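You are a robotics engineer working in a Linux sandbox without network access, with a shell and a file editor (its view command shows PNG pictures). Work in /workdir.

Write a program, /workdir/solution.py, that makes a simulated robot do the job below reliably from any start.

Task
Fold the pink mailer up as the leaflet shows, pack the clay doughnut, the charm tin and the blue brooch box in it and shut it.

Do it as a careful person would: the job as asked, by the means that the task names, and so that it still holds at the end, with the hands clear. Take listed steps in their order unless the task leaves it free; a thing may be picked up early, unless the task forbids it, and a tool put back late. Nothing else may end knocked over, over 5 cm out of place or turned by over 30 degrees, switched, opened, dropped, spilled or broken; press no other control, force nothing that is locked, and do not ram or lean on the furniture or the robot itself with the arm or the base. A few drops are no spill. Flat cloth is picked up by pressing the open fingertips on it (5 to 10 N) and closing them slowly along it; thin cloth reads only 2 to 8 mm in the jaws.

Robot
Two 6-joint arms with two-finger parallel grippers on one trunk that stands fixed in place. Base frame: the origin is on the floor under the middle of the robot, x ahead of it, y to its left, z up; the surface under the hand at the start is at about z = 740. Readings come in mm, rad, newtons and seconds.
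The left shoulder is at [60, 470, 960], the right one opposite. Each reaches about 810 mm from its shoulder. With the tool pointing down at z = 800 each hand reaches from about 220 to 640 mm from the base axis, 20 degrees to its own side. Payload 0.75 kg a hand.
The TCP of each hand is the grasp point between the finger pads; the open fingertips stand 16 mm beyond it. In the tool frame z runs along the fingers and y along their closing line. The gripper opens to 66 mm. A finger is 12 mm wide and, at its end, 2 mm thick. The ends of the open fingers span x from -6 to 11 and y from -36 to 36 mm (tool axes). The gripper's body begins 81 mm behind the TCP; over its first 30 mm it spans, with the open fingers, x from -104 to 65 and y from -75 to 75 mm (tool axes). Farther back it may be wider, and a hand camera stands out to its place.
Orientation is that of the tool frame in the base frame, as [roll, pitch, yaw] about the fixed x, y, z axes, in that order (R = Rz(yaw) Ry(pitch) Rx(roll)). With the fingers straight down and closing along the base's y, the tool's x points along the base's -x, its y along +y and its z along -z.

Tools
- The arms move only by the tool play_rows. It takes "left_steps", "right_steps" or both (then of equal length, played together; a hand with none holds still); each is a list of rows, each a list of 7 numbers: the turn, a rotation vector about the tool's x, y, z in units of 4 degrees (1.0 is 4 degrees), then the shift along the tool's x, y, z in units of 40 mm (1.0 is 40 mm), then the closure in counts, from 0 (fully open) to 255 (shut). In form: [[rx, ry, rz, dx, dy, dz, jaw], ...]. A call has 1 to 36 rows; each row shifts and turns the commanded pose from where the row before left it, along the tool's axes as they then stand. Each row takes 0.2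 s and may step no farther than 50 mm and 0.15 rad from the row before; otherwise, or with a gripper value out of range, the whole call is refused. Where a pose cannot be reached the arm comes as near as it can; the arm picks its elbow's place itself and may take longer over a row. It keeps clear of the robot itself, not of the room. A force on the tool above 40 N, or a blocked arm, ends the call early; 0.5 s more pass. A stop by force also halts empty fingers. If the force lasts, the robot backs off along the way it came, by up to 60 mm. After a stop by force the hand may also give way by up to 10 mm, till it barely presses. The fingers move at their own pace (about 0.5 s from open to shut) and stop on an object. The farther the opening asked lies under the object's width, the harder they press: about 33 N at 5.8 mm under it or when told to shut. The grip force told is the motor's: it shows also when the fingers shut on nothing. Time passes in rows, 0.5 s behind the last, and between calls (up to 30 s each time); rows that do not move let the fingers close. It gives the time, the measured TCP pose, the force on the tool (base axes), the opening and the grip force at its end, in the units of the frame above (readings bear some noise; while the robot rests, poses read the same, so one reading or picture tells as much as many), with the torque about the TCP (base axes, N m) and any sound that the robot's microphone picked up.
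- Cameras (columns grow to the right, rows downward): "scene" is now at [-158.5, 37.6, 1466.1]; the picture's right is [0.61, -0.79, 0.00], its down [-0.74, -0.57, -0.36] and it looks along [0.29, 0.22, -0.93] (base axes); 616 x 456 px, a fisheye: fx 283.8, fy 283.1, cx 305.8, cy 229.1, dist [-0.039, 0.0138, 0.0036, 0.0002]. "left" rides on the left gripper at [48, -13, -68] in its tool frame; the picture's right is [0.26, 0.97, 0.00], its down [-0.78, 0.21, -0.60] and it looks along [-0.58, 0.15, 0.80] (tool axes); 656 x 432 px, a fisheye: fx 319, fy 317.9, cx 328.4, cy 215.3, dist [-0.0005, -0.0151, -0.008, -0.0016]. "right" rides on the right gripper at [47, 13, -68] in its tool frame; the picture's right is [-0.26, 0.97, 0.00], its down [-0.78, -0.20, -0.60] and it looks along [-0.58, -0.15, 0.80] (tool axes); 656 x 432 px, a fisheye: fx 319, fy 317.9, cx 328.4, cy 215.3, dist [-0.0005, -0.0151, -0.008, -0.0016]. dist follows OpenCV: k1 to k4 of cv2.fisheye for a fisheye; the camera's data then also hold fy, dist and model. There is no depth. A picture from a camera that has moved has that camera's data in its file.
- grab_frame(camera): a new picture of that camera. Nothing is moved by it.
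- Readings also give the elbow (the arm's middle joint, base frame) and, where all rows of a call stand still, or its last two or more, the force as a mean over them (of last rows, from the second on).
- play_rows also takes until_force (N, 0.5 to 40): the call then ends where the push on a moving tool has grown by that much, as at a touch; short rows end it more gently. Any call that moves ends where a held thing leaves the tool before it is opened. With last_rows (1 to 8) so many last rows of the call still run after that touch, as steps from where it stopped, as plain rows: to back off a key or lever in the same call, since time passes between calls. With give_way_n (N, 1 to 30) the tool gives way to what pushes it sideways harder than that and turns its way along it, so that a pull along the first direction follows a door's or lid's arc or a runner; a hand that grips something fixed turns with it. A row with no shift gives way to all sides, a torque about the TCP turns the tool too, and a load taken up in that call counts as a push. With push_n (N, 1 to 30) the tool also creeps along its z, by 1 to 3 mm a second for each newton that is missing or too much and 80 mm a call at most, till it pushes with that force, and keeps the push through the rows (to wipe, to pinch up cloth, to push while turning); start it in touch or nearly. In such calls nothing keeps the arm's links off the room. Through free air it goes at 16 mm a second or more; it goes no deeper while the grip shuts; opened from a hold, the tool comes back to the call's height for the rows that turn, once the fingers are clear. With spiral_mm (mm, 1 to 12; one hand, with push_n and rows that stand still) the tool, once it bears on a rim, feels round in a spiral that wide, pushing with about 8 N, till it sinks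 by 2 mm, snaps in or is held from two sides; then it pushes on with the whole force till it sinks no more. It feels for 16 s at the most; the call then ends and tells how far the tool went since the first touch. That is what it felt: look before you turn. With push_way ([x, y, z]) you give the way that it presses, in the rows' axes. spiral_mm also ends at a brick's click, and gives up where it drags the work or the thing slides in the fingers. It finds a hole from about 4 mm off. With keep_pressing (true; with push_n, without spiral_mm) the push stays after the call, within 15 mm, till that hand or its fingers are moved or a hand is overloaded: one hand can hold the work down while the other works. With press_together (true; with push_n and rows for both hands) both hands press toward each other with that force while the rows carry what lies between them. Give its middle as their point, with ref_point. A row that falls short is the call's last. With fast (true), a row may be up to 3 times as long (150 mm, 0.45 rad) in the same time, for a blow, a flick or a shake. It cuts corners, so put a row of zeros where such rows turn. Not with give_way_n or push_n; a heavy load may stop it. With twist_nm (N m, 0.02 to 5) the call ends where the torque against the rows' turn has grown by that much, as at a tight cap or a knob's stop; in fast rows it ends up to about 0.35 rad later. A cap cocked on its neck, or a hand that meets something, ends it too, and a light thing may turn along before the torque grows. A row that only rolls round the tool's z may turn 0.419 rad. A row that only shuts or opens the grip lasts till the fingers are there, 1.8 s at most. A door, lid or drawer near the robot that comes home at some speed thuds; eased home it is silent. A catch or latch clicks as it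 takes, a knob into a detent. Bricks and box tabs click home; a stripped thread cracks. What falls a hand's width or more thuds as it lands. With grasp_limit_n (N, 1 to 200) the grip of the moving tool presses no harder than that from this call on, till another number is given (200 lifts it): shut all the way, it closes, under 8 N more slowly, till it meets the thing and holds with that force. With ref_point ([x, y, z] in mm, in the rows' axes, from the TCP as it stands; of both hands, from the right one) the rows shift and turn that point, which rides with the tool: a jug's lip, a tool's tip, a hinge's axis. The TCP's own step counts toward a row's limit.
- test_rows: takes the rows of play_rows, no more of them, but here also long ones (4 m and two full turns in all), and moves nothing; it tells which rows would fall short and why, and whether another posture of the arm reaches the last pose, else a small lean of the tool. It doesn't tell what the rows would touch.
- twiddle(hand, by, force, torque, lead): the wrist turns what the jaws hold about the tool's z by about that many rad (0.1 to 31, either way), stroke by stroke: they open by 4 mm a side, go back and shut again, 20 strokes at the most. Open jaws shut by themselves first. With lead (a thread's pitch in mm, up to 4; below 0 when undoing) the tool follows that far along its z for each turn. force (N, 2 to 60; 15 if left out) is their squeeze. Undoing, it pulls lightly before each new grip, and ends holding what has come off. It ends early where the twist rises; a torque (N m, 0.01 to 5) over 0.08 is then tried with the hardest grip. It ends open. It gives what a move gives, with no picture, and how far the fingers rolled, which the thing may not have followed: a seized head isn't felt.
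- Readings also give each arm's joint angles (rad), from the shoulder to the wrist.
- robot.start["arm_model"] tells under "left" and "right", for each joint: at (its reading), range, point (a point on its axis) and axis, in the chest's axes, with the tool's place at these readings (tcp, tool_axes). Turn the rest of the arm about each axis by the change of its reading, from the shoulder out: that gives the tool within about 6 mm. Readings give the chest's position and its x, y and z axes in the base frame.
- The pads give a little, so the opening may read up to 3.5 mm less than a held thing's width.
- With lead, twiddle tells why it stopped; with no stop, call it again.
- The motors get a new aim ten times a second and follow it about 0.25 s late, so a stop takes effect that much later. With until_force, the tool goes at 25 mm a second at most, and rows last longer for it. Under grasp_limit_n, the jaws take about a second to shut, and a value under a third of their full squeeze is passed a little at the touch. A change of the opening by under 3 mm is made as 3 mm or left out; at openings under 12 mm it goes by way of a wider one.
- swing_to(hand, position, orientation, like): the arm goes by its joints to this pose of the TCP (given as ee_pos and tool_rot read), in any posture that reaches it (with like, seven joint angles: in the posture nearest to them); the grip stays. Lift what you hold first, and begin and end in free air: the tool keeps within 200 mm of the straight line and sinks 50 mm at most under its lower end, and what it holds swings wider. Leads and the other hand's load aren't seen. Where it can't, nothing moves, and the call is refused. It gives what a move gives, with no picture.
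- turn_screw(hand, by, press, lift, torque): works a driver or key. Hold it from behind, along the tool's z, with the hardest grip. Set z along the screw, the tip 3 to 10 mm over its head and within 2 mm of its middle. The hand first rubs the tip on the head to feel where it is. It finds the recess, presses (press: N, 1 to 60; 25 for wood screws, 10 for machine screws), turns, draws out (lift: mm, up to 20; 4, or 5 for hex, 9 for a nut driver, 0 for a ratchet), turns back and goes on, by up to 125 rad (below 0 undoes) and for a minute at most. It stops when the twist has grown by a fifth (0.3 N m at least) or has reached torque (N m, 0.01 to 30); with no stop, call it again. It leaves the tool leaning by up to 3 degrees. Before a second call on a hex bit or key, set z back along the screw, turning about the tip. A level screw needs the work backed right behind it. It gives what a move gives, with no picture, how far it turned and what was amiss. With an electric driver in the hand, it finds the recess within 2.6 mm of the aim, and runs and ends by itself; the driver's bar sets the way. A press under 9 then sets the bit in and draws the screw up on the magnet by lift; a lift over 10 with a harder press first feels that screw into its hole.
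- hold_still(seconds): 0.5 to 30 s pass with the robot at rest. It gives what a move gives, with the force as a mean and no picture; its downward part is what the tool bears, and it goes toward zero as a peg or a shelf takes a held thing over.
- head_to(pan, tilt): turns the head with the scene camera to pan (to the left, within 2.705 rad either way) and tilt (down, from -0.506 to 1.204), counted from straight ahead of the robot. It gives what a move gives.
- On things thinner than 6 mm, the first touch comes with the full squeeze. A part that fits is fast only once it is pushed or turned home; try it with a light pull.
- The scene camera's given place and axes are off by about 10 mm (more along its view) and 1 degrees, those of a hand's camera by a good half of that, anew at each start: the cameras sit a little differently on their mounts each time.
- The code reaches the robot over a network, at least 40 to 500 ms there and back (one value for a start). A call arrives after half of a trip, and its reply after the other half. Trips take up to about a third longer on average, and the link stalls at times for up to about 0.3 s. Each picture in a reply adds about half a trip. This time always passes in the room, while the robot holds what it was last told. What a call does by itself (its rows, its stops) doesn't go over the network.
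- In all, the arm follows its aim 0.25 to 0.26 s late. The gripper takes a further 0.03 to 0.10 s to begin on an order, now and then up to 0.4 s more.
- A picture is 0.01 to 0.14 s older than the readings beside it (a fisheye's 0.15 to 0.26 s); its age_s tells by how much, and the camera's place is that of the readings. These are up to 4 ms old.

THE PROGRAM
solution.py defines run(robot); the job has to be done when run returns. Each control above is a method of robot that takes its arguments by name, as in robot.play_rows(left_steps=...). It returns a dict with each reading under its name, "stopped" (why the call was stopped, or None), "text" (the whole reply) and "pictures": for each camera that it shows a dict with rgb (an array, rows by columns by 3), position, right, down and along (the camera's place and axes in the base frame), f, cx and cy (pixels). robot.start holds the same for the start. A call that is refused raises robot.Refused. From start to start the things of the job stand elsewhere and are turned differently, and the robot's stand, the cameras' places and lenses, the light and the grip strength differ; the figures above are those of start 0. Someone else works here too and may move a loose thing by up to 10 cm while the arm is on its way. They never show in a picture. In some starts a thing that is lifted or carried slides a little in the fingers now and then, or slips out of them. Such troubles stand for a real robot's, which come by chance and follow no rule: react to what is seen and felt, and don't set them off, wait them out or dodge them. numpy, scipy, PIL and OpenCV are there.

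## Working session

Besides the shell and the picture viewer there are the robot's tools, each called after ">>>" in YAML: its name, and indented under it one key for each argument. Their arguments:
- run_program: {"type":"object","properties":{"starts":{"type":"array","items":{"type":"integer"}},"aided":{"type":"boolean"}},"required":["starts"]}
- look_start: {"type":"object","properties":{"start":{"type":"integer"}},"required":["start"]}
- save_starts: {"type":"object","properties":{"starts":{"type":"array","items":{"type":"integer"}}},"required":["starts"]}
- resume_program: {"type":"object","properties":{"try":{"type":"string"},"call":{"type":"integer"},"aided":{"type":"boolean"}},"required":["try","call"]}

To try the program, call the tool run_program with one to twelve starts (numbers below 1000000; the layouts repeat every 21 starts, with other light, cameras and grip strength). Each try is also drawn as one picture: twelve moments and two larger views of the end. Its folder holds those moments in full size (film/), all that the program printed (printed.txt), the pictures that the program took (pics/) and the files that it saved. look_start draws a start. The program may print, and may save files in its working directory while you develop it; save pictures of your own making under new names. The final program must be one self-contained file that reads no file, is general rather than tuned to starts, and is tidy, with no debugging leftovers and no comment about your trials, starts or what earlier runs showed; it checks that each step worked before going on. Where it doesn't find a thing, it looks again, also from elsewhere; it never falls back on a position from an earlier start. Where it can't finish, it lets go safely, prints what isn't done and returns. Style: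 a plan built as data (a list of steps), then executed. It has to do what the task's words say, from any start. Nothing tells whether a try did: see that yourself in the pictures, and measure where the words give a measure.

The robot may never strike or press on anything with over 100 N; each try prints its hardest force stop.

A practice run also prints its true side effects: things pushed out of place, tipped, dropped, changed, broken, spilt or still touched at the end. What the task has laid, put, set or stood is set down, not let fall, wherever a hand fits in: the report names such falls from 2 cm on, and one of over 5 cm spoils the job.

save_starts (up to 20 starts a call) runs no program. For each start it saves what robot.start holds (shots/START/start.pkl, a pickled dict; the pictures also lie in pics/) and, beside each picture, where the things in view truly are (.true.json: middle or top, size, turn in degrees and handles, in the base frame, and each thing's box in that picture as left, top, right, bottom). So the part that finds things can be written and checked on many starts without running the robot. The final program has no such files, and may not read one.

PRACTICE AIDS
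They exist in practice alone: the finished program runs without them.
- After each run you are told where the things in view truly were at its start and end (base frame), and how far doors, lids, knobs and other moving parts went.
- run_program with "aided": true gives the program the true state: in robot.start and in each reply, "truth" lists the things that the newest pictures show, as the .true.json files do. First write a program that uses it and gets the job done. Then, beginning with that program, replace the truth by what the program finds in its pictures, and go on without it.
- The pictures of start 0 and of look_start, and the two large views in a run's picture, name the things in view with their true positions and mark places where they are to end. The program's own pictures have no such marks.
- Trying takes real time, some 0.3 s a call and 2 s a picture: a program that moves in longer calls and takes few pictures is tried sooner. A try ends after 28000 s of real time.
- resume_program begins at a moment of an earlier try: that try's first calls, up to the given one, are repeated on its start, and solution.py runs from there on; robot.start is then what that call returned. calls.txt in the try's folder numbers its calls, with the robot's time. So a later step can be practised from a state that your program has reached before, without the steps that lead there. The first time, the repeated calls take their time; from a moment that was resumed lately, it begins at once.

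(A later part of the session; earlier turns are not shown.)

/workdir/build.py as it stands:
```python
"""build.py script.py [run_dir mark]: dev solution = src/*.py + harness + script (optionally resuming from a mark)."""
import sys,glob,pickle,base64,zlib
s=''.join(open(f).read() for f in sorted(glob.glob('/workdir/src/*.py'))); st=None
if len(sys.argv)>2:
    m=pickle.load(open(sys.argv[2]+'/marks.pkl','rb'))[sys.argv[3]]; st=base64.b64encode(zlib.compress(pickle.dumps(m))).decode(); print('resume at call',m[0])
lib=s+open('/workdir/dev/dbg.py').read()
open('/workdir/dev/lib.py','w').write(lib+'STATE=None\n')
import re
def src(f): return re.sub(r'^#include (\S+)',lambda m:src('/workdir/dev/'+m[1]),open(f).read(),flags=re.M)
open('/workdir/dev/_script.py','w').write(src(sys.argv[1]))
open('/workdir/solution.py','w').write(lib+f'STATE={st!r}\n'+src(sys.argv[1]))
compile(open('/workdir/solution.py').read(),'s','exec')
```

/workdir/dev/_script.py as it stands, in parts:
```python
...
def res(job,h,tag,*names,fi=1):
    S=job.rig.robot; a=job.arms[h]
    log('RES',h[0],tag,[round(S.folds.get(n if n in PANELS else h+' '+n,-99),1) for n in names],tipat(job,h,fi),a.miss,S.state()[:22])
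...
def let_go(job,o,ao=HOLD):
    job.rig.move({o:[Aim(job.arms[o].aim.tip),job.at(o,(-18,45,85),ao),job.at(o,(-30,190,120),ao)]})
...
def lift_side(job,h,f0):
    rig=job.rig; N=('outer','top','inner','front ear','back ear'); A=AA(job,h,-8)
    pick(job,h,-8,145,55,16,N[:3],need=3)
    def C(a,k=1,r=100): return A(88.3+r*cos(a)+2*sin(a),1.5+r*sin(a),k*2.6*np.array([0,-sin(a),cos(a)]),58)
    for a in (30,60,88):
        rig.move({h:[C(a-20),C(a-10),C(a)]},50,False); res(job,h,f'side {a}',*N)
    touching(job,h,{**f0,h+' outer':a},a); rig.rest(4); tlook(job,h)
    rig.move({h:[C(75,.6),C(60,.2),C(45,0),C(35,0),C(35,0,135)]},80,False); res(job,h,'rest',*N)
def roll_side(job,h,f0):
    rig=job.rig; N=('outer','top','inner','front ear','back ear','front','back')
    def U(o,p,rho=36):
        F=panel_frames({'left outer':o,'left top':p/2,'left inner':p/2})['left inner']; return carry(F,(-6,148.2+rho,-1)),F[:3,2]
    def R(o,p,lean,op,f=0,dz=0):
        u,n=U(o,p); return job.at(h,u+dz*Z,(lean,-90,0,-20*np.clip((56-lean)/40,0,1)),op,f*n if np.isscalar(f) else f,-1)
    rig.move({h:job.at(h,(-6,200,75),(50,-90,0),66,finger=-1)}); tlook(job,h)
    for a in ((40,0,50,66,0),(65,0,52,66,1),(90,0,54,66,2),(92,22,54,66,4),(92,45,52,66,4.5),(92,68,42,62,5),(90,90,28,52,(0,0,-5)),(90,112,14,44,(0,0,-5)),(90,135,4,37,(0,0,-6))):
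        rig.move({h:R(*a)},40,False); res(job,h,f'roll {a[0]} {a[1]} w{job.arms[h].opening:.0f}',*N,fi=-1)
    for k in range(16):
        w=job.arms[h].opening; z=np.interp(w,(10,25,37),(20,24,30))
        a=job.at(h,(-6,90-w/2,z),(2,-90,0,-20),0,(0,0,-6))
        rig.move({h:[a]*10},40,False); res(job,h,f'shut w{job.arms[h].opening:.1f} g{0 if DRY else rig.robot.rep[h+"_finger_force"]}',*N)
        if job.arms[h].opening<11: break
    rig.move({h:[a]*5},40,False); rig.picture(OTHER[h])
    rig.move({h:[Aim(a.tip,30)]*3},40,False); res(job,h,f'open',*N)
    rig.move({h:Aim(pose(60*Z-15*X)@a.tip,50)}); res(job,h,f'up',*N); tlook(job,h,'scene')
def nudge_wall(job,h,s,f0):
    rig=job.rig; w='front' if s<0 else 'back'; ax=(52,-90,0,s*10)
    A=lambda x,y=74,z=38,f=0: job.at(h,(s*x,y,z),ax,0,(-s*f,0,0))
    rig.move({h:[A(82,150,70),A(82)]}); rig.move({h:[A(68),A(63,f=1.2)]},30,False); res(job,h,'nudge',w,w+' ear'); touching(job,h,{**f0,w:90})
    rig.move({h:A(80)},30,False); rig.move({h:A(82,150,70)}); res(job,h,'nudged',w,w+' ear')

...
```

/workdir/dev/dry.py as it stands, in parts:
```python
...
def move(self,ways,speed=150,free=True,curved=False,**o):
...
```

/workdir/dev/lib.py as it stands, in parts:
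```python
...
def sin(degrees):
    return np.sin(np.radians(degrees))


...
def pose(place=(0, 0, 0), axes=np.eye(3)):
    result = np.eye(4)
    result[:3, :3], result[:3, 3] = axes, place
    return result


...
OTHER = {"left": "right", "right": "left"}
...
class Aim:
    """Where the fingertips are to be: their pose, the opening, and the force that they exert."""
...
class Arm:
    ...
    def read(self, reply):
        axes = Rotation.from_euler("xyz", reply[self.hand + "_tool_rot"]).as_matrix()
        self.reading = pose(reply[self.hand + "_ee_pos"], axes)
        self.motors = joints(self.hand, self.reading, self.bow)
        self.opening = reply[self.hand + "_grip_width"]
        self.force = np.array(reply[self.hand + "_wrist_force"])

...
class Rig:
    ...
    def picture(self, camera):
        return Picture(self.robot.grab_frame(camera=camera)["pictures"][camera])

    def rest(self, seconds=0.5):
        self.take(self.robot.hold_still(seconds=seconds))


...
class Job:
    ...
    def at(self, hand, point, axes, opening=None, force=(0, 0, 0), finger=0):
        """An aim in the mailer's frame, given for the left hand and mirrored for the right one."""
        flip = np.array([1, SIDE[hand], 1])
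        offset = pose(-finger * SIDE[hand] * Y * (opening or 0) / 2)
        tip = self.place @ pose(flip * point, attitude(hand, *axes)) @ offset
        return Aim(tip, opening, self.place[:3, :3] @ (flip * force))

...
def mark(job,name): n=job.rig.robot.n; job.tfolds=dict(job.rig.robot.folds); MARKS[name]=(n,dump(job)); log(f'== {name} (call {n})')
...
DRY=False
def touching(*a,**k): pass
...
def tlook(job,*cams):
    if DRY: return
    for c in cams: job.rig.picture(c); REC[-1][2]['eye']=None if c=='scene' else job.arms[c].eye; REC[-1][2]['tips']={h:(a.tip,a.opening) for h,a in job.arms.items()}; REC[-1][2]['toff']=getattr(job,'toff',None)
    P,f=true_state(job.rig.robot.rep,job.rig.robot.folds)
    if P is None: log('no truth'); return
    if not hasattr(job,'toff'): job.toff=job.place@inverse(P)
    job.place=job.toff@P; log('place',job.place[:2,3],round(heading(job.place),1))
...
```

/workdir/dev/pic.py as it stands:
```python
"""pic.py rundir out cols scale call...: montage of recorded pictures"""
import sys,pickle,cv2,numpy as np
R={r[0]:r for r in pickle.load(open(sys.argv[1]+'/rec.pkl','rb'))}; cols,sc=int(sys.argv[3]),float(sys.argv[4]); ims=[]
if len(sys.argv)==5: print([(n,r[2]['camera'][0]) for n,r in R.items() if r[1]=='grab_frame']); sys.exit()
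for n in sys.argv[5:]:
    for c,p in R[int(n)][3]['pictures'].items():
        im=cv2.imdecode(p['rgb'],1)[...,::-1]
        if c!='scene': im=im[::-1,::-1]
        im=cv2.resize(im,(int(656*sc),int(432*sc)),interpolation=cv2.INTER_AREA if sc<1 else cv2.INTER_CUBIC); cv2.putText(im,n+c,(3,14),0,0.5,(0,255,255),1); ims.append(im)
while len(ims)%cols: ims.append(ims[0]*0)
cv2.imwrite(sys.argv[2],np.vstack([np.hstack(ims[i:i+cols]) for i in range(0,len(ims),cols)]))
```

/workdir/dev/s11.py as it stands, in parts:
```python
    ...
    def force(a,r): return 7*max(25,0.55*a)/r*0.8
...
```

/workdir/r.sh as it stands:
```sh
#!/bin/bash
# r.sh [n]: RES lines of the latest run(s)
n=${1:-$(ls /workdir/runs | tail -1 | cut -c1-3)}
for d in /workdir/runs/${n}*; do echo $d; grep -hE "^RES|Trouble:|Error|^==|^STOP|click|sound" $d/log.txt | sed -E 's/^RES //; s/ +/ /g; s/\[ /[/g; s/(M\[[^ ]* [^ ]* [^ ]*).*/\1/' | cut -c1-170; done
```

```bash
cd /workdir && ./r.sh | grep -vE "^l (roll (40|65|92))" | sed 's/M\[.*//'
```

```text
/workdir/runs/033_start13
l roll 90 0 w66 [89.0, 3.7, 2.9, 90.8, 89.2, 74.9, 74.1] [-11.5 88.1 97.5] [-5.5 -3. 0. ] 
l roll 90 90 w52 [94.8, 59.5, 28.7, 109.8, 108.9, 75.2, 74.6] [-11.4 47.2 59.2] [-5.8 -0.3 -2.7] 
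l roll 90 112 w44 [93.2, 43.6, 74.9, 101.6, 100.7, 74.6, 73.8] [-11.1 47.8 43.8] [-5.1 -0.6 -3.2] 
l roll 90 135 w37 [92.1, 39.1, 92.1, 96.7, 96.7, 74.4, 73.7] [-9.3 51.3 36.4] [-3.1 -3.4 2.9] 
l shut w30.3 g22.2 [90.9, 32.5, 108.0, 92.8, 92.8, 75.0, 74.6] [-8.3 72.8 33.1] [-2.4 1.3 3.1] 
l shut w26.5 g23.5 [89.3, 34.2, 111.8, 89.3, 89.3, 76.0, 75.8] [-8. 75.3 32.6] [-2. 0.4 6. ] 
l shut w24.1 g22.9 [89.3, 37.4, 112.8, 89.3, 89.3, 77.0, 76.9] [-7.7 76.6 31.3] [-1.7 -0.2 6.6] 
l shut w21.1 g20.7 [89.4, 41.5, 113.8, 89.4, 89.4, 78.0, 78.1] [-7.3 78. 30.2] [-1.3 -0.1 6.5] 
l shut w16.0 g23.8 [89.6, 48.2, 116.1, 89.4, 89.4, 79.5, 79.6] [-7.3 80.4 29.5] [-1.3 0.9 6.5] 
l shut w8.8 g25.8 [90.6, 54.6, 123.0, 90.0, 90.0, 80.7, 80.8] [-7.3 83.6 27.4] [-1.4 1.5 5.8] 
l open [88.8, 47.0, 108.9, 89.3, 89.3, 81.2, 81.2] [-7.1 96. 26.7] [-1.2 -1. 5.8] 
l up [53.5, 29.7, 71.9, 86.3, 81.1, 81.2, 81.0] [-23.4 106.9 79.6] [-2.8 -0.8 -1.2] 
== rolled (call 223)
== end (call 223)
```

```bash
cd /workdir && python3 - <<'E'
s=open('dev/h4.py').read()
s=s.replace("if job.arms[h].opening<11: break","if not DRY and 'click' in rig.robot.rep['text']: break")
s=s.replace("ax=(52,-90,0,s*10)","ax=(52,-90,0,20 if s>0 else -5)")
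open('dev/h4.py','w').write(s)
E
cat > dev/s19.py <<'E'
#include h4.py
def script(job):
    f={'front':80,'back':80,'left front ear':90,'left back ear':90}; h='left'
    for s in (-1,1): nudge_wall(job,h,s,f)
    lift_side(job,h,f); mark(job,'lifted'); roll_side(job,'left',f); mark(job,'rolled')
E
python3 build.py dev/s19.py runs/031_start13 ears;  python3 dev/dry.py dev/_script.py runs/031_start13 ears | head -4
```

```text
resume at call 184
    l front/tip+:-3 front/tip-:-5 Lfe/tip+:-3 Lfe/tip-:-4
    l back/tip+:-1 back/tip-:0 lid/tip-:3 Lbe/tip+:-1 Lbe/tip-:0 Lw/eye:2 Lw/tip-:1 Lw/fin-:-5
   88 l Li/tip+:1
roll_side:165 {'hands': 7}
```

>>> resume_program:
  try: "031_start13"
  call: 184
  aided: true

```text
start 13: the program ran to its end; ended at 451 s after 59 calls; force stops 0; side effects: mailer is still touched; picture: runs/034_start13/film.png
truly, at the start (base frame, mm): pink mailer middle [334.0, 77.0, 741.0], turned -100.0 degrees; clay doughnut middle [431.0, -231.0, 749.0], turned 68.0 degrees; pink mailer inside top [338.0, 76.0, 743.0], turned -100.0 degrees; charm tin middle [610.0, -134.0, 750.0], turned -156.0 degrees; blue brooch box middle [458.0, 366.0, 750.0], turned 113.0 degrees; pink mailer left outer wall middle [354.0, 190.0, 741.0], turned to -0.0 degrees (shut 90.0, open 0.0); pink mailer left front ear middle [272.0, 198.0, 741.0], turned to -0.0 degrees (shut 90.0, open 0.0); pink mailer right inner wall middle [305.0, -95.0, 741.0], turned to 0.0 degrees (shut 90.0, open 0.0); pink mailer right wall top middle [310.0, -66.0, 741.0], turned to 0.0 degrees (shut 90.0, open 0.0); pink mailer left wall top middle [359.0, 219.0, 741.0], turned to 0.0 degrees (shut 90.0, open 0.0); pink mailer right outer wall middle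 [315.0, -37.0, 741.0], turned to -0.0 degrees (shut 90.0, open 0.0); pink mailer right back ear middle [396.0, -45.0, 741.0], turned to 0.0 degrees (shut 90.0, open 0.0); pink mailer front wall middle [253.0, 91.0, 741.0], turned to 0.0 degrees (shut 90.0, open 0.0); pink mailer left inner wall middle [364.0, 248.0, 741.0], turned to 0.0 degrees (shut 90.0, open 0.0); pink mailer left back ear middle [433.0, 171.0, 741.0], turned to 0.0 degrees (shut 90.0, open 0.0); pink mailer back wall middle [416.0, 63.0, 741.0], turned to -0.0 degrees (shut 90.0, open 0.0)
truly, at the end (base frame, mm): pink mailer middle [383.0, -8.0, 741.0], turned -91.0 degrees; clay doughnut middle [431.0, -231.0, 749.0], turned 68.0 degrees; pink mailer inside top [387.0, -8.0, 743.0], turned -91.0 degrees; charm tin middle [610.0, -134.0, 750.0], turned -156.0 degrees; blue brooch box middle [458.0, 366.0, 750.0], turned 113.0 degrees; pink mailer left inner wall middle [385.0, 89.0, 800.0], turned to 71.6 degrees (shut 90.0, open 0.0); pink mailer right outer wall middle [381.0, -123.0, 742.0], turned to 0.1 degrees (shut 90.0, open 0.0); pink mailer left wall top middle [386.0, 113.0, 787.0], turned to 33.3 degrees (shut 90.0, open 0.0); pink mailer left front ear middle [349.0, 79.0, 770.0], turned to 86.2 degrees (shut 90.0, open 0.0); pink mailer right front ear middle [320.0, -117.0, 766.0], turned to -0.9 degrees (shut 90.0, open 0.0); pink mailer front wall middle [323.0, -7.0, 767.0], turned to 81.9 degrees (shut 90.0, open 0.0); pink mailer left outer wall middle [385.0, 96.0, 763.0], turned to 52.2 degrees (shut 90.0, open 0.0); pink mailer right wall top middle [380.0, -153.0, 742.0], turned to 0.6 degrees (shut 90.0, open 0.0); pink mailer right back ear middle [442.0, -119.0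, 766.0], turned to -0.7 degrees (shut 90.0, open 0.0); pink mailer back wall middle [444.0, -10.0, 768.0], turned to 81.0 degrees (shut 90.0, open 0.0); pink mailer left lid wing middle [459.0, 86.0, 849.0], turned to 0.9 degrees (shut 90.0, open 0.0)
truly, parts that move: pink mailer left outer wall turns from 90 (shut) to 0 (open) degrees: -0 at the start, -0 to 92.4 on the way, 52.2 at the end; pink mailer left front ear turns from 90 (shut) to 0 (open) degrees: -0 at the start, -0 to 154 on the way, 86.2 at the end; pink mailer right inner wall turns from 90 (shut) to 0 (open) degrees: 0 at the start, 0 to 0.3 on the way, 0.3 at the end; pink mailer right wall top turns from 90 (shut) to 0 (open) degrees: 0 at the start, 0 to 0.6 on the way, 0.6 at the end; pink mailer left wall top turns from 90 (shut) to 0 (open) degrees: 0 at the start, 0 to 67 on the way, 33.3 at the end; pink mailer right outer wall turns from 90 (shut) to 0 (open) degrees: -0 at the start, -0 to 0.1 on the way, 0.1 at the end; pink mailer right back ear turns from 90 (shut) to 0 (open) degrees: 0 at the start, -0.7 to 0 on the way, -0.7 at the end; pink mailer front wall turns from 90 (shut) to 0 (open) degrees: 0 at the start, 0 to 92.4 on the way, 81.9 at the end
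```

```bash
cd /workdir && ./r.sh | grep -vE "^l (roll (40|65|92)|side|out|UP)" | sed 's/M\[.*//'; grep -i click runs/034*/log.txt | cut -c200-
```

```text
/workdir/runs/034_start13
l nudge [92.4, 90.8] [-65.1 74.3 37.1] [-2.1 0.2 -0.9] 
l nudged [82.0, 90.8] [-81.4 151.5 69.8] [0.6 1.5 -0.2] 
l nudge [91.9, 81.1] [69.1 80.5 37.2] [5.8 6.7 -0.8] 
l nudged [81.0, 81.1] [79.9 145.7 69.4] [-1.9 -4.4 -0.6] 
l top16 y0 198.4 z0 2.0 [3.4, 3.9, 3.5] [-10.3 197.6 13.9] [-2.3 1.5 -3.6] 
l in [1.3, 1.3, 1.3] [-9.6 196.4 2.2] [-1.9 -1. -0.3] 
l rest [45.9, 1.4, 1.4, 90.7, 88.1] [-7.8 200.8 78.1] [0.4 0.7 -0.9] 
== lifted (call 210)
l roll 90 0 w66 [89.9, 3.7, 2.9, 90.7, 89.5, 81.9, 77.8] [-10. 86.6 98.1] [-4.1 -4.1 0.7] 
l roll 90 90 w52 [92.0, 67.0, 24.5, 102.8, 101.1, 81.5, 78.2] [-10.4 47.4 58.7] [-4.7 0.1 -3.2] 
l roll 90 112 w44 [90.6, 63.2, 58.1, 94.4, 96.5, 81.4, 78.6] [-10.1 49.5 42.2] [-4.2 1.4 -4.9] 
l roll 90 135 w35 [88.5, 60.8, 82.0, 90.8, 90.2, 81.4, 78.7] [-10.6 54.6 29. ] [-4.5 0.1 -4.2] 
l shut w8.2 g26.2 [90.5, 59.1, 120.3, 89.9, 90.0, 81.6, 81.1] [-8. 84. 25.] [-1.8 11.7 -4.2] 
l shut w8.2 g25.7 [90.5, 59.3, 120.2, 89.9, 89.9, 81.7, 81.5] [-8. 83.9 24.8] [-2. -2. 4.8] 
l shut w8.2 g26.0 [90.5, 59.3, 120.1, 89.9, 89.9, 81.7, 81.6] [-8. 83.9 24.8] [-2. -2. 4.8] 
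l shut w8.2 g25.5 [90.5, 59.4, 120.1, 89.9, 89.9, 81.8, 81.7] [-8. 83.9 24.8] [-2. -2. 4.8] 
l shut w8.2 g26.3 [90.5, 59.4, 120.0, 89.9, 89.9, 81.8, 81.7] [-8. 84. 24.8] [-2. -1.9 4.8] 
l shut w8.2 g26.1 [90.5, 59.5, 120.0, 89.9, 89.9, 81.8, 81.8] [-8. 84. 24.8] [-2. -1.9 4.8] 
l shut w8.2 g25.9 [90.5, 59.5, 119.9, 89.9, 89.9, 81.8, 81.8] [-8. 84. 24.8] [-2. -1.9 4.8] 
l shut w8.2 g25.8 [90.5, 59.6, 119.9, 89.9, 89.9, 81.9, 81.8] [-8.1 84. 24.8] [-2.1 -1.9 4.8] 
l shut w8.2 g26.6 [90.5, 59.6, 119.9, 89.9, 89.9, 81.9, 81.9] [-8.1 84. 24.8] [-2.1 -1.9 4.8] 
l shut w8.2 g25.9 [90.5, 59.6, 119.8, 89.9, 89.9, 81.9, 81.9] [-8.1 84. 24.8] [-2.1 -1.9 4.8] 
l shut w8.2 g25.9 [90.5, 59.7, 119.8, 89.9, 89.9, 81.9, 81.9] [-8.1 84. 24.8] [-2.1 -1.9 4.8] 
l shut w8.2 g26.3 [90.5, 59.7, 119.8, 89.9, 89.9, 81.9, 81.9] [-8.1 84. 24.8] [-2.1 -1.9 4.8] 
l shut w8.2 g25.9 [90.4, 59.7, 119.8, 89.9, 89.9, 81.9, 81.9] [-8.1 84.1 24.8] [-2.1 -1.8 4.8] 
l shut w8.2 g26.4 [90.4, 59.8, 119.7, 89.9, 89.9, 81.9, 81.9] [-8.1 84.1 24.8] [-2.1 -1.8 4.8] 
l shut w8.2 g25.6 [90.4, 59.8, 119.7, 89.9, 89.9, 81.9, 82.0] [-8.1 84.1 24.8] [-2.1 -1.8 4.8] 
l shut w8.2 g25.9 [90.4, 59.8, 119.7, 89.9, 89.9, 81.9, 82.0] [-8.1 84.1 24.8] [-2.1 -1.8 4.8] 
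l open [88.9, 53.6, 107.3, 89.3, 89.3, 81.9, 81.9] [-7.4 98.5 24.3] [-1.6 -2.4 5. ] 
l up [52.2, 33.3, 71.7, 86.2, 81.1, 81.9, 81.0] [-22.7 111.4 78.2] [-2. 0.8 -1.1] 
== rolled (call 243)
== end (call 243)
```

```bash
cd /workdir && python3 - <<'E'
s=open('dev/h4.py').read()
a=s.index("    for k in range(16):"); b=s.index('def nudge_wall')
s=s[:a]+'''    def S(lean,z=27,w=10,op=0,V=8): return job.at(h,(-6,89.8-w/2+(55-z)*sin(max(-lean-5,0))/2,z),(lean,-90,0,-20),op,(0,0,-V))
    tag=lambda t: f'{t} w{job.arms[h].opening:.1f} F{job.arms[h].force.round()}'
    for k in range(10):
        w=job.arms[h].opening if k else 22
        rig.move({h:[S(2,w=w)]+[S(2,w=w if k else 12)]*5},40,False); res(job,h,tag('shut'),*N)
        if job.arms[h].opening<13: break
    let_go(job,OTHER[h])
    for lean in (-8,-14,-20,-25,-25,-25,-25,-25):
        rig.move({h:[S(lean,V=10)]*8},40,False); res(job,h,tag(f'lean {lean}'),*N)
        if not DRY and 'click' in rig.robot.rep['text']: break
    touching(job,h,{**f0,'back':88,h+' outer':90,h+' top':90,h+' inner':90},lean)
    rig.move({h:[S(lean,op=30,V=3)]*2+[S(0,op=30,V=0)]},40,False); res(job,h,f'open',*N)
    rig.move({h:Aim(pose(60*Z-15*X)@S(0).tip,50)}); res(job,h,f'up',*N); tlook(job,h,'scene')
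'''+s[b:]
open('dev/h4.py','w').write(s)
E
cat > dev/s19.py <<'E'
#include h4.py
def script(job):
    f={'front':80,'back':80,'left front ear':90,'left back ear':90}; h='left'
    roll_side(job,'left',f); mark(job,'rolled')
E
python3 build.py dev/s19.py runs/034_start13 lifted;  python3 dev/dry.py dev/_script.py runs/034_start13 lifted | uniq
```

```text
resume at call 210
roll_side:165 {'hands': 6}
roll_side:170 {'hands': 7}
let_go:137 {'hands': 7}
   -25 l lid/block:-3 tuck/block:-1 Lfe/tip+:-6 Lfe/tip-:-3 Lbe/tip+:4 Lbe/tip-:4 Lo/tip+:-4 Lo/tip-:-2 Lt/tip+:-7 Lt/tip-:3 Li/tip+:-5 Li/tip-:-4
```

>>> resume_program:
  try: "034_start13"
  call: 210
  aided: true

```text
start 13: the program ran to its end; ended at 430 s after 25 calls; force stops 0; side effects: mailer left side is still touched; mailer left inner is still touched; picture: runs/035_start13/film.png
truly, at the start (base frame, mm): pink mailer middle [334.0, 77.0, 741.0], turned -100.0 degrees; clay doughnut middle [431.0, -231.0, 749.0], turned 68.0 degrees; pink mailer inside top [338.0, 76.0, 743.0], turned -100.0 degrees; charm tin middle [610.0, -134.0, 750.0], turned -156.0 degrees; blue brooch box middle [458.0, 366.0, 750.0], turned 113.0 degrees; pink mailer left outer wall middle [354.0, 190.0, 741.0], turned to -0.0 degrees (shut 90.0, open 0.0); pink mailer left front ear middle [272.0, 198.0, 741.0], turned to -0.0 degrees (shut 90.0, open 0.0); pink mailer right inner wall middle [305.0, -95.0, 741.0], turned to 0.0 degrees (shut 90.0, open 0.0); pink mailer right wall top middle [310.0, -66.0, 741.0], turned to 0.0 degrees (shut 90.0, open 0.0); pink mailer left wall top middle [359.0, 219.0, 741.0], turned to 0.0 degrees (shut 90.0, open 0.0); pink mailer right outer wall middle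 [315.0, -37.0, 741.0], turned to -0.0 degrees (shut 90.0, open 0.0); pink mailer right back ear middle [396.0, -45.0, 741.0], turned to 0.0 degrees (shut 90.0, open 0.0); pink mailer front wall middle [253.0, 91.0, 741.0], turned to 0.0 degrees (shut 90.0, open 0.0); pink mailer left inner wall middle [364.0, 248.0, 741.0], turned to 0.0 degrees (shut 90.0, open 0.0); pink mailer left back ear middle [433.0, 171.0, 741.0], turned to 0.0 degrees (shut 90.0, open 0.0); pink mailer back wall middle [416.0, 63.0, 741.0], turned to -0.0 degrees (shut 90.0, open 0.0)
truly, at the end (base frame, mm): pink mailer middle [357.0, 12.0, 785.0], turned -92.0 degrees; clay doughnut middle [431.0, -231.0, 749.0], turned 68.0 degrees; pink mailer inside top [361.0, 11.0, 786.0], turned -92.0 degrees; charm tin middle [610.0, -134.0, 750.0], turned -156.0 degrees; blue brooch box middle [458.0, 366.0, 750.0], turned 113.0 degrees; pink mailer left inner wall middle [365.0, 76.0, 843.0], turned to 88.5 degrees (shut 90.0, open 0.0); pink mailer left outer wall middle [362.0, 101.0, 824.0], turned to 78.7 degrees (shut 90.0, open 0.0); pink mailer left wall top middle [366.0, 100.0, 853.0], turned to 32.7 degrees (shut 90.0, open 0.0); pink mailer left front ear middle [327.0, 93.0, 829.0], turned to 87.7 degrees (shut 90.0, open 0.0); pink mailer front wall middle [300.0, 8.0, 818.0], turned to 81.9 degrees (shut 90.0, open 0.0); pink mailer back wall middle [420.0, 7.0, 804.0], turned to 81.5 degrees (shut 90.0, open 0.0); pink mailer left lid wing middle [444.0, 91.0, 895.0], turned to 0.9 degrees (shut 90.0, open 0.0); pink mailer right inner wall middle [352.0, -161.0, 763.0], turned to 0.3 degrees (shut 90.0, open 0.0); pink mailer lid middle [442.0, -4.0, 881.0], turned to -0.2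 degrees (shut 90.0, open 0.0); pink mailer right wall top middle [353.0, -132.0, 766.0], turned to 0.5 degrees (shut 90.0, open 0.0); pink mailer right front ear middle [297.0, -100.0, 802.0], turned to -0.9 degrees (shut 90.0, open 0.0)
truly, parts that move: pink mailer left outer wall turns from 90 (shut) to 0 (open) degrees: -0 at the start, -0 to 92.4 on the way, 78.7 at the end; pink mailer left front ear turns from 90 (shut) to 0 (open) degrees: -0 at the start, -0 to 106.3 on the way, 87.7 at the end; pink mailer right inner wall turns from 90 (shut) to 0 (open) degrees: 0 at the start, 0 to 0.3 on the way, 0.3 at the end; pink mailer right wall top turns from 90 (shut) to 0 (open) degrees: 0 at the start, 0 to 0.6 on the way, 0.5 at the end; pink mailer left wall top turns from 90 (shut) to 0 (open) degrees: 0 at the start, 0 to 67.4 on the way, 32.7 at the end; pink mailer right outer wall turns from 90 (shut) to 0 (open) degrees: -0 at the start, -0 to 0.1 on the way, 0.1 at the end; pink mailer right back ear turns from 90 (shut) to 0 (open) degrees: 0 at the start, -0.7 to 0 on the way, -0.7 at the end; pink mailer front wall turns from 90 (shut) to 0 (open) degrees: 0 at the start, 0 to 92.4 on the way, 81.9 at the end
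```

```bash
cd /workdir && ./r.sh | grep -vE "^l (roll (40|65|92)|side|out|UP)" | sed 's/M\[.*//'; grep -i click runs/035*/log.txt | cut -c200-
```

```text
/workdir/runs/035_start13
l roll 90 0 w66 [90.0, 3.8, 3.0, 90.7, 89.6, 81.9, 77.8] [-9.7 86.4 98. ] [-3.6 -4.4 0.6] 
l roll 90 90 w52 [91.9, 67.4, 24.2, 102.3, 101.2, 81.5, 78.2] [-10.5 47.4 58.4] [-4.7 0.2 -3.4] 
l roll 90 112 w44 [90.9, 63.1, 58.3, 94.0, 96.9, 81.4, 78.6] [-10.1 49.5 42.2] [-4.3 1.4 -5. ] 
l roll 90 135 w35 [89.0, 60.4, 82.4, 90.8, 91.1, 81.4, 78.7] [-10.6 54.6 28.6] [-4.7 0.1 -4.6] 
l shut w8.2 F[5. -9. 1.] [90.4, 59.9, 119.6, 89.8, 89.9, 81.5, 80.3] [-8.7 84.1 25. ] [-2.7 0.3 -2. ] 
l lean -8 w9.5 F[-5. 8. 15.] [90.5, 61.1, 118.5, 90.0, 90.0, 81.8, 81.7] [-8.4 87.7 24.4] [-2.4 2.2 -2.6] 
l lean -14 w12.6 F[-3. 7. 12.] [90.5, 61.4, 118.2, 90.0, 90.0, 81.9, 81.8] [-7.6 85.6 24.1] [-1.7 -1.4 -2.9] 
l lean -20 w15.6 F[-4. 8. 12.] [90.5, 61.7, 117.9, 90.0, 90.0, 81.9, 81.9] [-7.7 85.2 23.9] [-1.7 -3.2 -3.1] 
l lean -25 w19.0 F[-4. 8. 10.] [90.5, 62.0, 117.6, 90.0, 90.0, 82.0, 82.0] [-9.4 83.9 23.2] [-3.5 -5.7 -3.8] 
l lean -25 w19.0 F[-4. 8. 10.] [90.5, 62.0, 117.6, 90.0, 90.0, 82.0, 82.0] [-9.4 83.9 23.2] [-3.5 -5.7 -3.8] 
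l lean -25 w19.0 F[-4. 7. 10.] [90.5, 62.0, 117.6, 90.0, 90.0, 82.0, 82.0] [-9.4 83.8 23.2] [-3.5 -5.8 -3.8] 
l lean -25 w19.0 F[-4. 7. 11.] [90.5, 62.0, 117.6, 90.0, 90.0, 82.0, 82.1] [-9.4 83.8 23.2] [-3.5 -5.8 -3.8] 
l lean -25 w19.0 F[-3. 6. 10.] [90.5, 62.0, 117.6, 90.0, 90.0, 82.1, 82.1] [-9.4 83.8 23.2] [-3.5 -5.8 -3.8] 
l open [88.5, 49.1, 105.8, 89.3, 89.2, 82.0, 81.8] [-7.5 100.7 24.6] [-1.5 0.9 -2.5] 
l up [80.2, 33.2, 89.8, 88.0, 87.4, 81.9, 81.5] [-24.9 110.3 83.7] [-4. 0.8 -3.5] 
== rolled (call 235)
== end (call 235)
```

```bash
cd /workdir && python3 - <<'E'
s=open('dev/h4.py').read()
a=s.index("    let_go(job,OTHER[h])"); b=s.index('def nudge_wall')
s=s[:a]+'''    return S
'''+s[b:]
open('dev/h4.py','w').write(s)
E
cat > dev/s19.py <<'E'
#include h4.py
def script(job):
    f={'front':80,'back':80,'left front ear':90,'left back ear':90}; h='left'; o='right'; rig=job.rig
    N=('left outer','left top','left inner','left front ear','left back ear','front','back')
    S=roll_side(job,'left',f); f.update({h+' outer':90,h+' top':60,h+' inner':120})
    tag=lambda t: f'{t} w{job.arms[h].opening:.1f}'
    let_go(job,o); rig.move({h:S(4,V=10)},40,False); mark(job,'pinched')
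    ax=(35,-80,-90)
    rig.move({o:job.at(o,(-15,120,110),ax,66)},curved=True); rig.move({o:job.at(o,(-8,20,45),ax,60)}); touching(job,o,f); rig.rest(); rig.picture(o); res(job,h,tag('look'),*N)
    rig.move({o:job.at(o,(-15,120,110),ax,66)})
    for op in (12,15,18,15,12,0):
        rig.move({h:[S(4,V=12,op=op)]*8},40,False); res(job,h,tag(f'op {op}'),*N)
    rig.move({o:job.at(o,(-8,20,45),ax,60)}); rig.rest(); rig.picture(o); rig.picture(h)
E
python3 build.py dev/s19.py runs/034_start13 lifted;  python3 dev/dry.py dev/_script.py runs/034_start13 lifted | uniq
```

```text
resume at call 210
roll_side:165 {'hands': 6}
roll_side:170 {'hands': 7}
let_go:137 {'hands': 7}
    r 
```

>>> resume_program:
  try: "034_start13"
  call: 210
  aided: true

```text
start 13: the program ran to its end; ended at 437 s after 29 calls; force stops 0; side effects: mailer left side is still touched; mailer left inner is still touched; picture: runs/036_start13/film.png
truly, at the start (base frame, mm): pink mailer middle [334.0, 77.0, 741.0], turned -100.0 degrees; clay doughnut middle [431.0, -231.0, 749.0], turned 68.0 degrees; pink mailer inside top [338.0, 76.0, 743.0], turned -100.0 degrees; charm tin middle [610.0, -134.0, 750.0], turned -156.0 degrees; blue brooch box middle [458.0, 366.0, 750.0], turned 113.0 degrees; pink mailer left outer wall middle [354.0, 190.0, 741.0], turned to -0.0 degrees (shut 90.0, open 0.0); pink mailer left front ear middle [272.0, 198.0, 741.0], turned to -0.0 degrees (shut 90.0, open 0.0); pink mailer right inner wall middle [305.0, -95.0, 741.0], turned to 0.0 degrees (shut 90.0, open 0.0); pink mailer right wall top middle [310.0, -66.0, 741.0], turned to 0.0 degrees (shut 90.0, open 0.0); pink mailer left wall top middle [359.0, 219.0,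 741.0], turned to 0.0 degrees (shut 90.0, open 0.0); pink mailer right outer wall middle [315.0, -37.0, 741.0], turned to -0.0 degrees (shut 90.0, open 0.0); pink mailer right back ear middle [396.0, -45.0, 741.0], turned to 0.0 degrees (shut 90.0, open 0.0); pink mailer front wall middle [253.0, 91.0, 741.0], turned to 0.0 degrees (shut 90.0, open 0.0); pink mailer left inner wall middle [364.0, 248.0, 741.0], turned to 0.0 degrees (shut 90.0, open 0.0); pink mailer left back ear middle [433.0, 171.0, 741.0], turned to 0.0 degrees (shut 90.0, open 0.0); pink mailer back wall middle [416.0, 63.0, 741.0], turned to -0.0 degrees (shut 90.0, open 0.0)
truly, at the end (base frame, mm): pink mailer middle [380.0, -2.0, 746.0], turned -92.0 degrees; clay doughnut middle [431.0, -231.0, 749.0], turned 68.0 degrees; pink mailer inside top [384.0, -2.0, 748.0], turned -92.0 degrees; charm tin middle [610.0, -134.0, 750.0], turned -156.0 degrees; blue brooch box middle [458.0, 366.0, 750.0], turned 113.0 degrees; pink mailer left inner wall middle [382.0, 82.0, 772.0], turned to 119.7 degrees (shut 90.0, open 0.0); pink mailer left outer wall middle [383.0, 87.0, 768.0], turned to 90.5 degrees (shut 90.0, open 0.0); pink mailer left front ear middle [347.0, 86.0, 770.0], turned to 89.9 degrees (shut 90.0, open 0.0); pink mailer left wall top middle [382.0, 86.0, 796.0], turned to 59.8 degrees (shut 90.0, open 0.0); pink mailer left back ear middle [418.0, 83.0, 770.0], turned to 89.9 degrees (shut 90.0, open 0.0); pink mailer front wall middle [320.0, 1.0, 772.0], turned to 82.0 degrees (shut 90.0, open 0.0); pink mailer back wall middle [440.0, -2.0, 773.0], turned to 81.9 degrees (shut 90.0, open 0.0); pink mailer right outer wall middle [376.0, -117.0, 752.0], turned to -0.1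 degrees (shut 90.0, open 0.0); pink mailer right front ear middle [316.0, -108.0, 777.0], turned to -0.9 degrees (shut 90.0, open 0.0); pink mailer lid middle [452.0, 2.0, 853.0], turned to -0.4 degrees (shut 90.0, open 0.0); pink mailer right back ear middle [437.0, -112.0, 777.0], turned to -0.7 degrees (shut 90.0, open 0.0)
truly, parts that move: pink mailer left outer wall turns from 90 (shut) to 0 (open) degrees: -0 at the start, -0 to 92.4 on the way, 90.5 at the end; pink mailer left front ear turns from 90 (shut) to 0 (open) degrees: -0 at the start, -0 to 106.2 on the way, 89.9 at the end; pink mailer right inner wall turns from 90 (shut) to 0 (open) degrees: 0 at the start, 0 to 0.3 on the way, 0.3 at the end; pink mailer right wall top turns from 90 (shut) to 0 (open) degrees: 0 at the start, 0 to 0.6 on the way, 0.4 at the end; pink mailer left wall top turns from 90 (shut) to 0 (open) degrees: 0 at the start, 0 to 67.3 on the way, 59.8 at the end; pink mailer right outer wall turns from 90 (shut) to 0 (open) degrees: -0 at the start, -0.1 to 0.1 on the way, -0.1 at the end; pink mailer right back ear turns from 90 (shut) to 0 (open) degrees: 0 at the start, -0.7 to 0 on the way, -0.7 at the end; pink mailer front wall turns from 90 (shut) to 0 (open) degrees: 0 at the start, 0 to 82 on the way, 82 at the end
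```

```bash
cd /workdir && ./r.sh | grep -vE "^l (roll |side|out|UP)" | sed 's/M\[.*//'; grep -i click runs/036*/log.txt | cut -c200-; python3 dev/pic.py runs/036_start13 x 1 1
```

```text
/workdir/runs/036_start13
l shut w8.2 F[3. -7. 2.] [90.3, 61.5, 118.1, 89.7, 88.1, 81.6, 80.4] [-8.9 84.2 25.6] [-2.9 0.4 -1.4] 
== pinched (call 224)
l look w8.2 [90.4, 61.8, 117.9, 89.9, 89.9, 82.0, 82.0] [-9.2 87.3 25.6] [-3.2 2.5 -1.4] 
l op 12 w10.2 [90.4, 58.3, 119.1, 89.9, 89.9, 82.0, 82.0] [-10.8 95.5 23.6] [-4.8 4.8 -3.1] 
l op 15 w13.9 [89.9, 56.0, 116.2, 89.5, 89.5, 82.0, 81.9] [-11.5 98.6 22. ] [-5.5 6.4 -4.6] 
l op 18 w18.0 [89.4, 54.5, 111.6, 89.4, 89.4, 81.9, 81.9] [-11.1 100.4 22. ] [-5.1 6.7 -4.6] 
l op 15 w13.3 [90.0, 56.0, 116.9, 89.6, 89.6, 81.9, 81.8] [-11.9 98.9 21.5] [-5.9 6.7 -5. ] 
l op 12 w10.9 [90.4, 57.2, 119.2, 89.9, 89.9, 81.9, 81.8] [-11.9 97.3 21.3] [-5.9 6.7 -5.3] 
l op 0 w8.2 [90.5, 59.5, 120.0, 89.9, 89.9, 82.0, 81.9] [-11.9 91.6 21.6] [-5.8 6.8 -5.4] 
== end (call 239)
[(212, 'l'), (228, 'r'), (238, 'r'), (239, 'l')]
```

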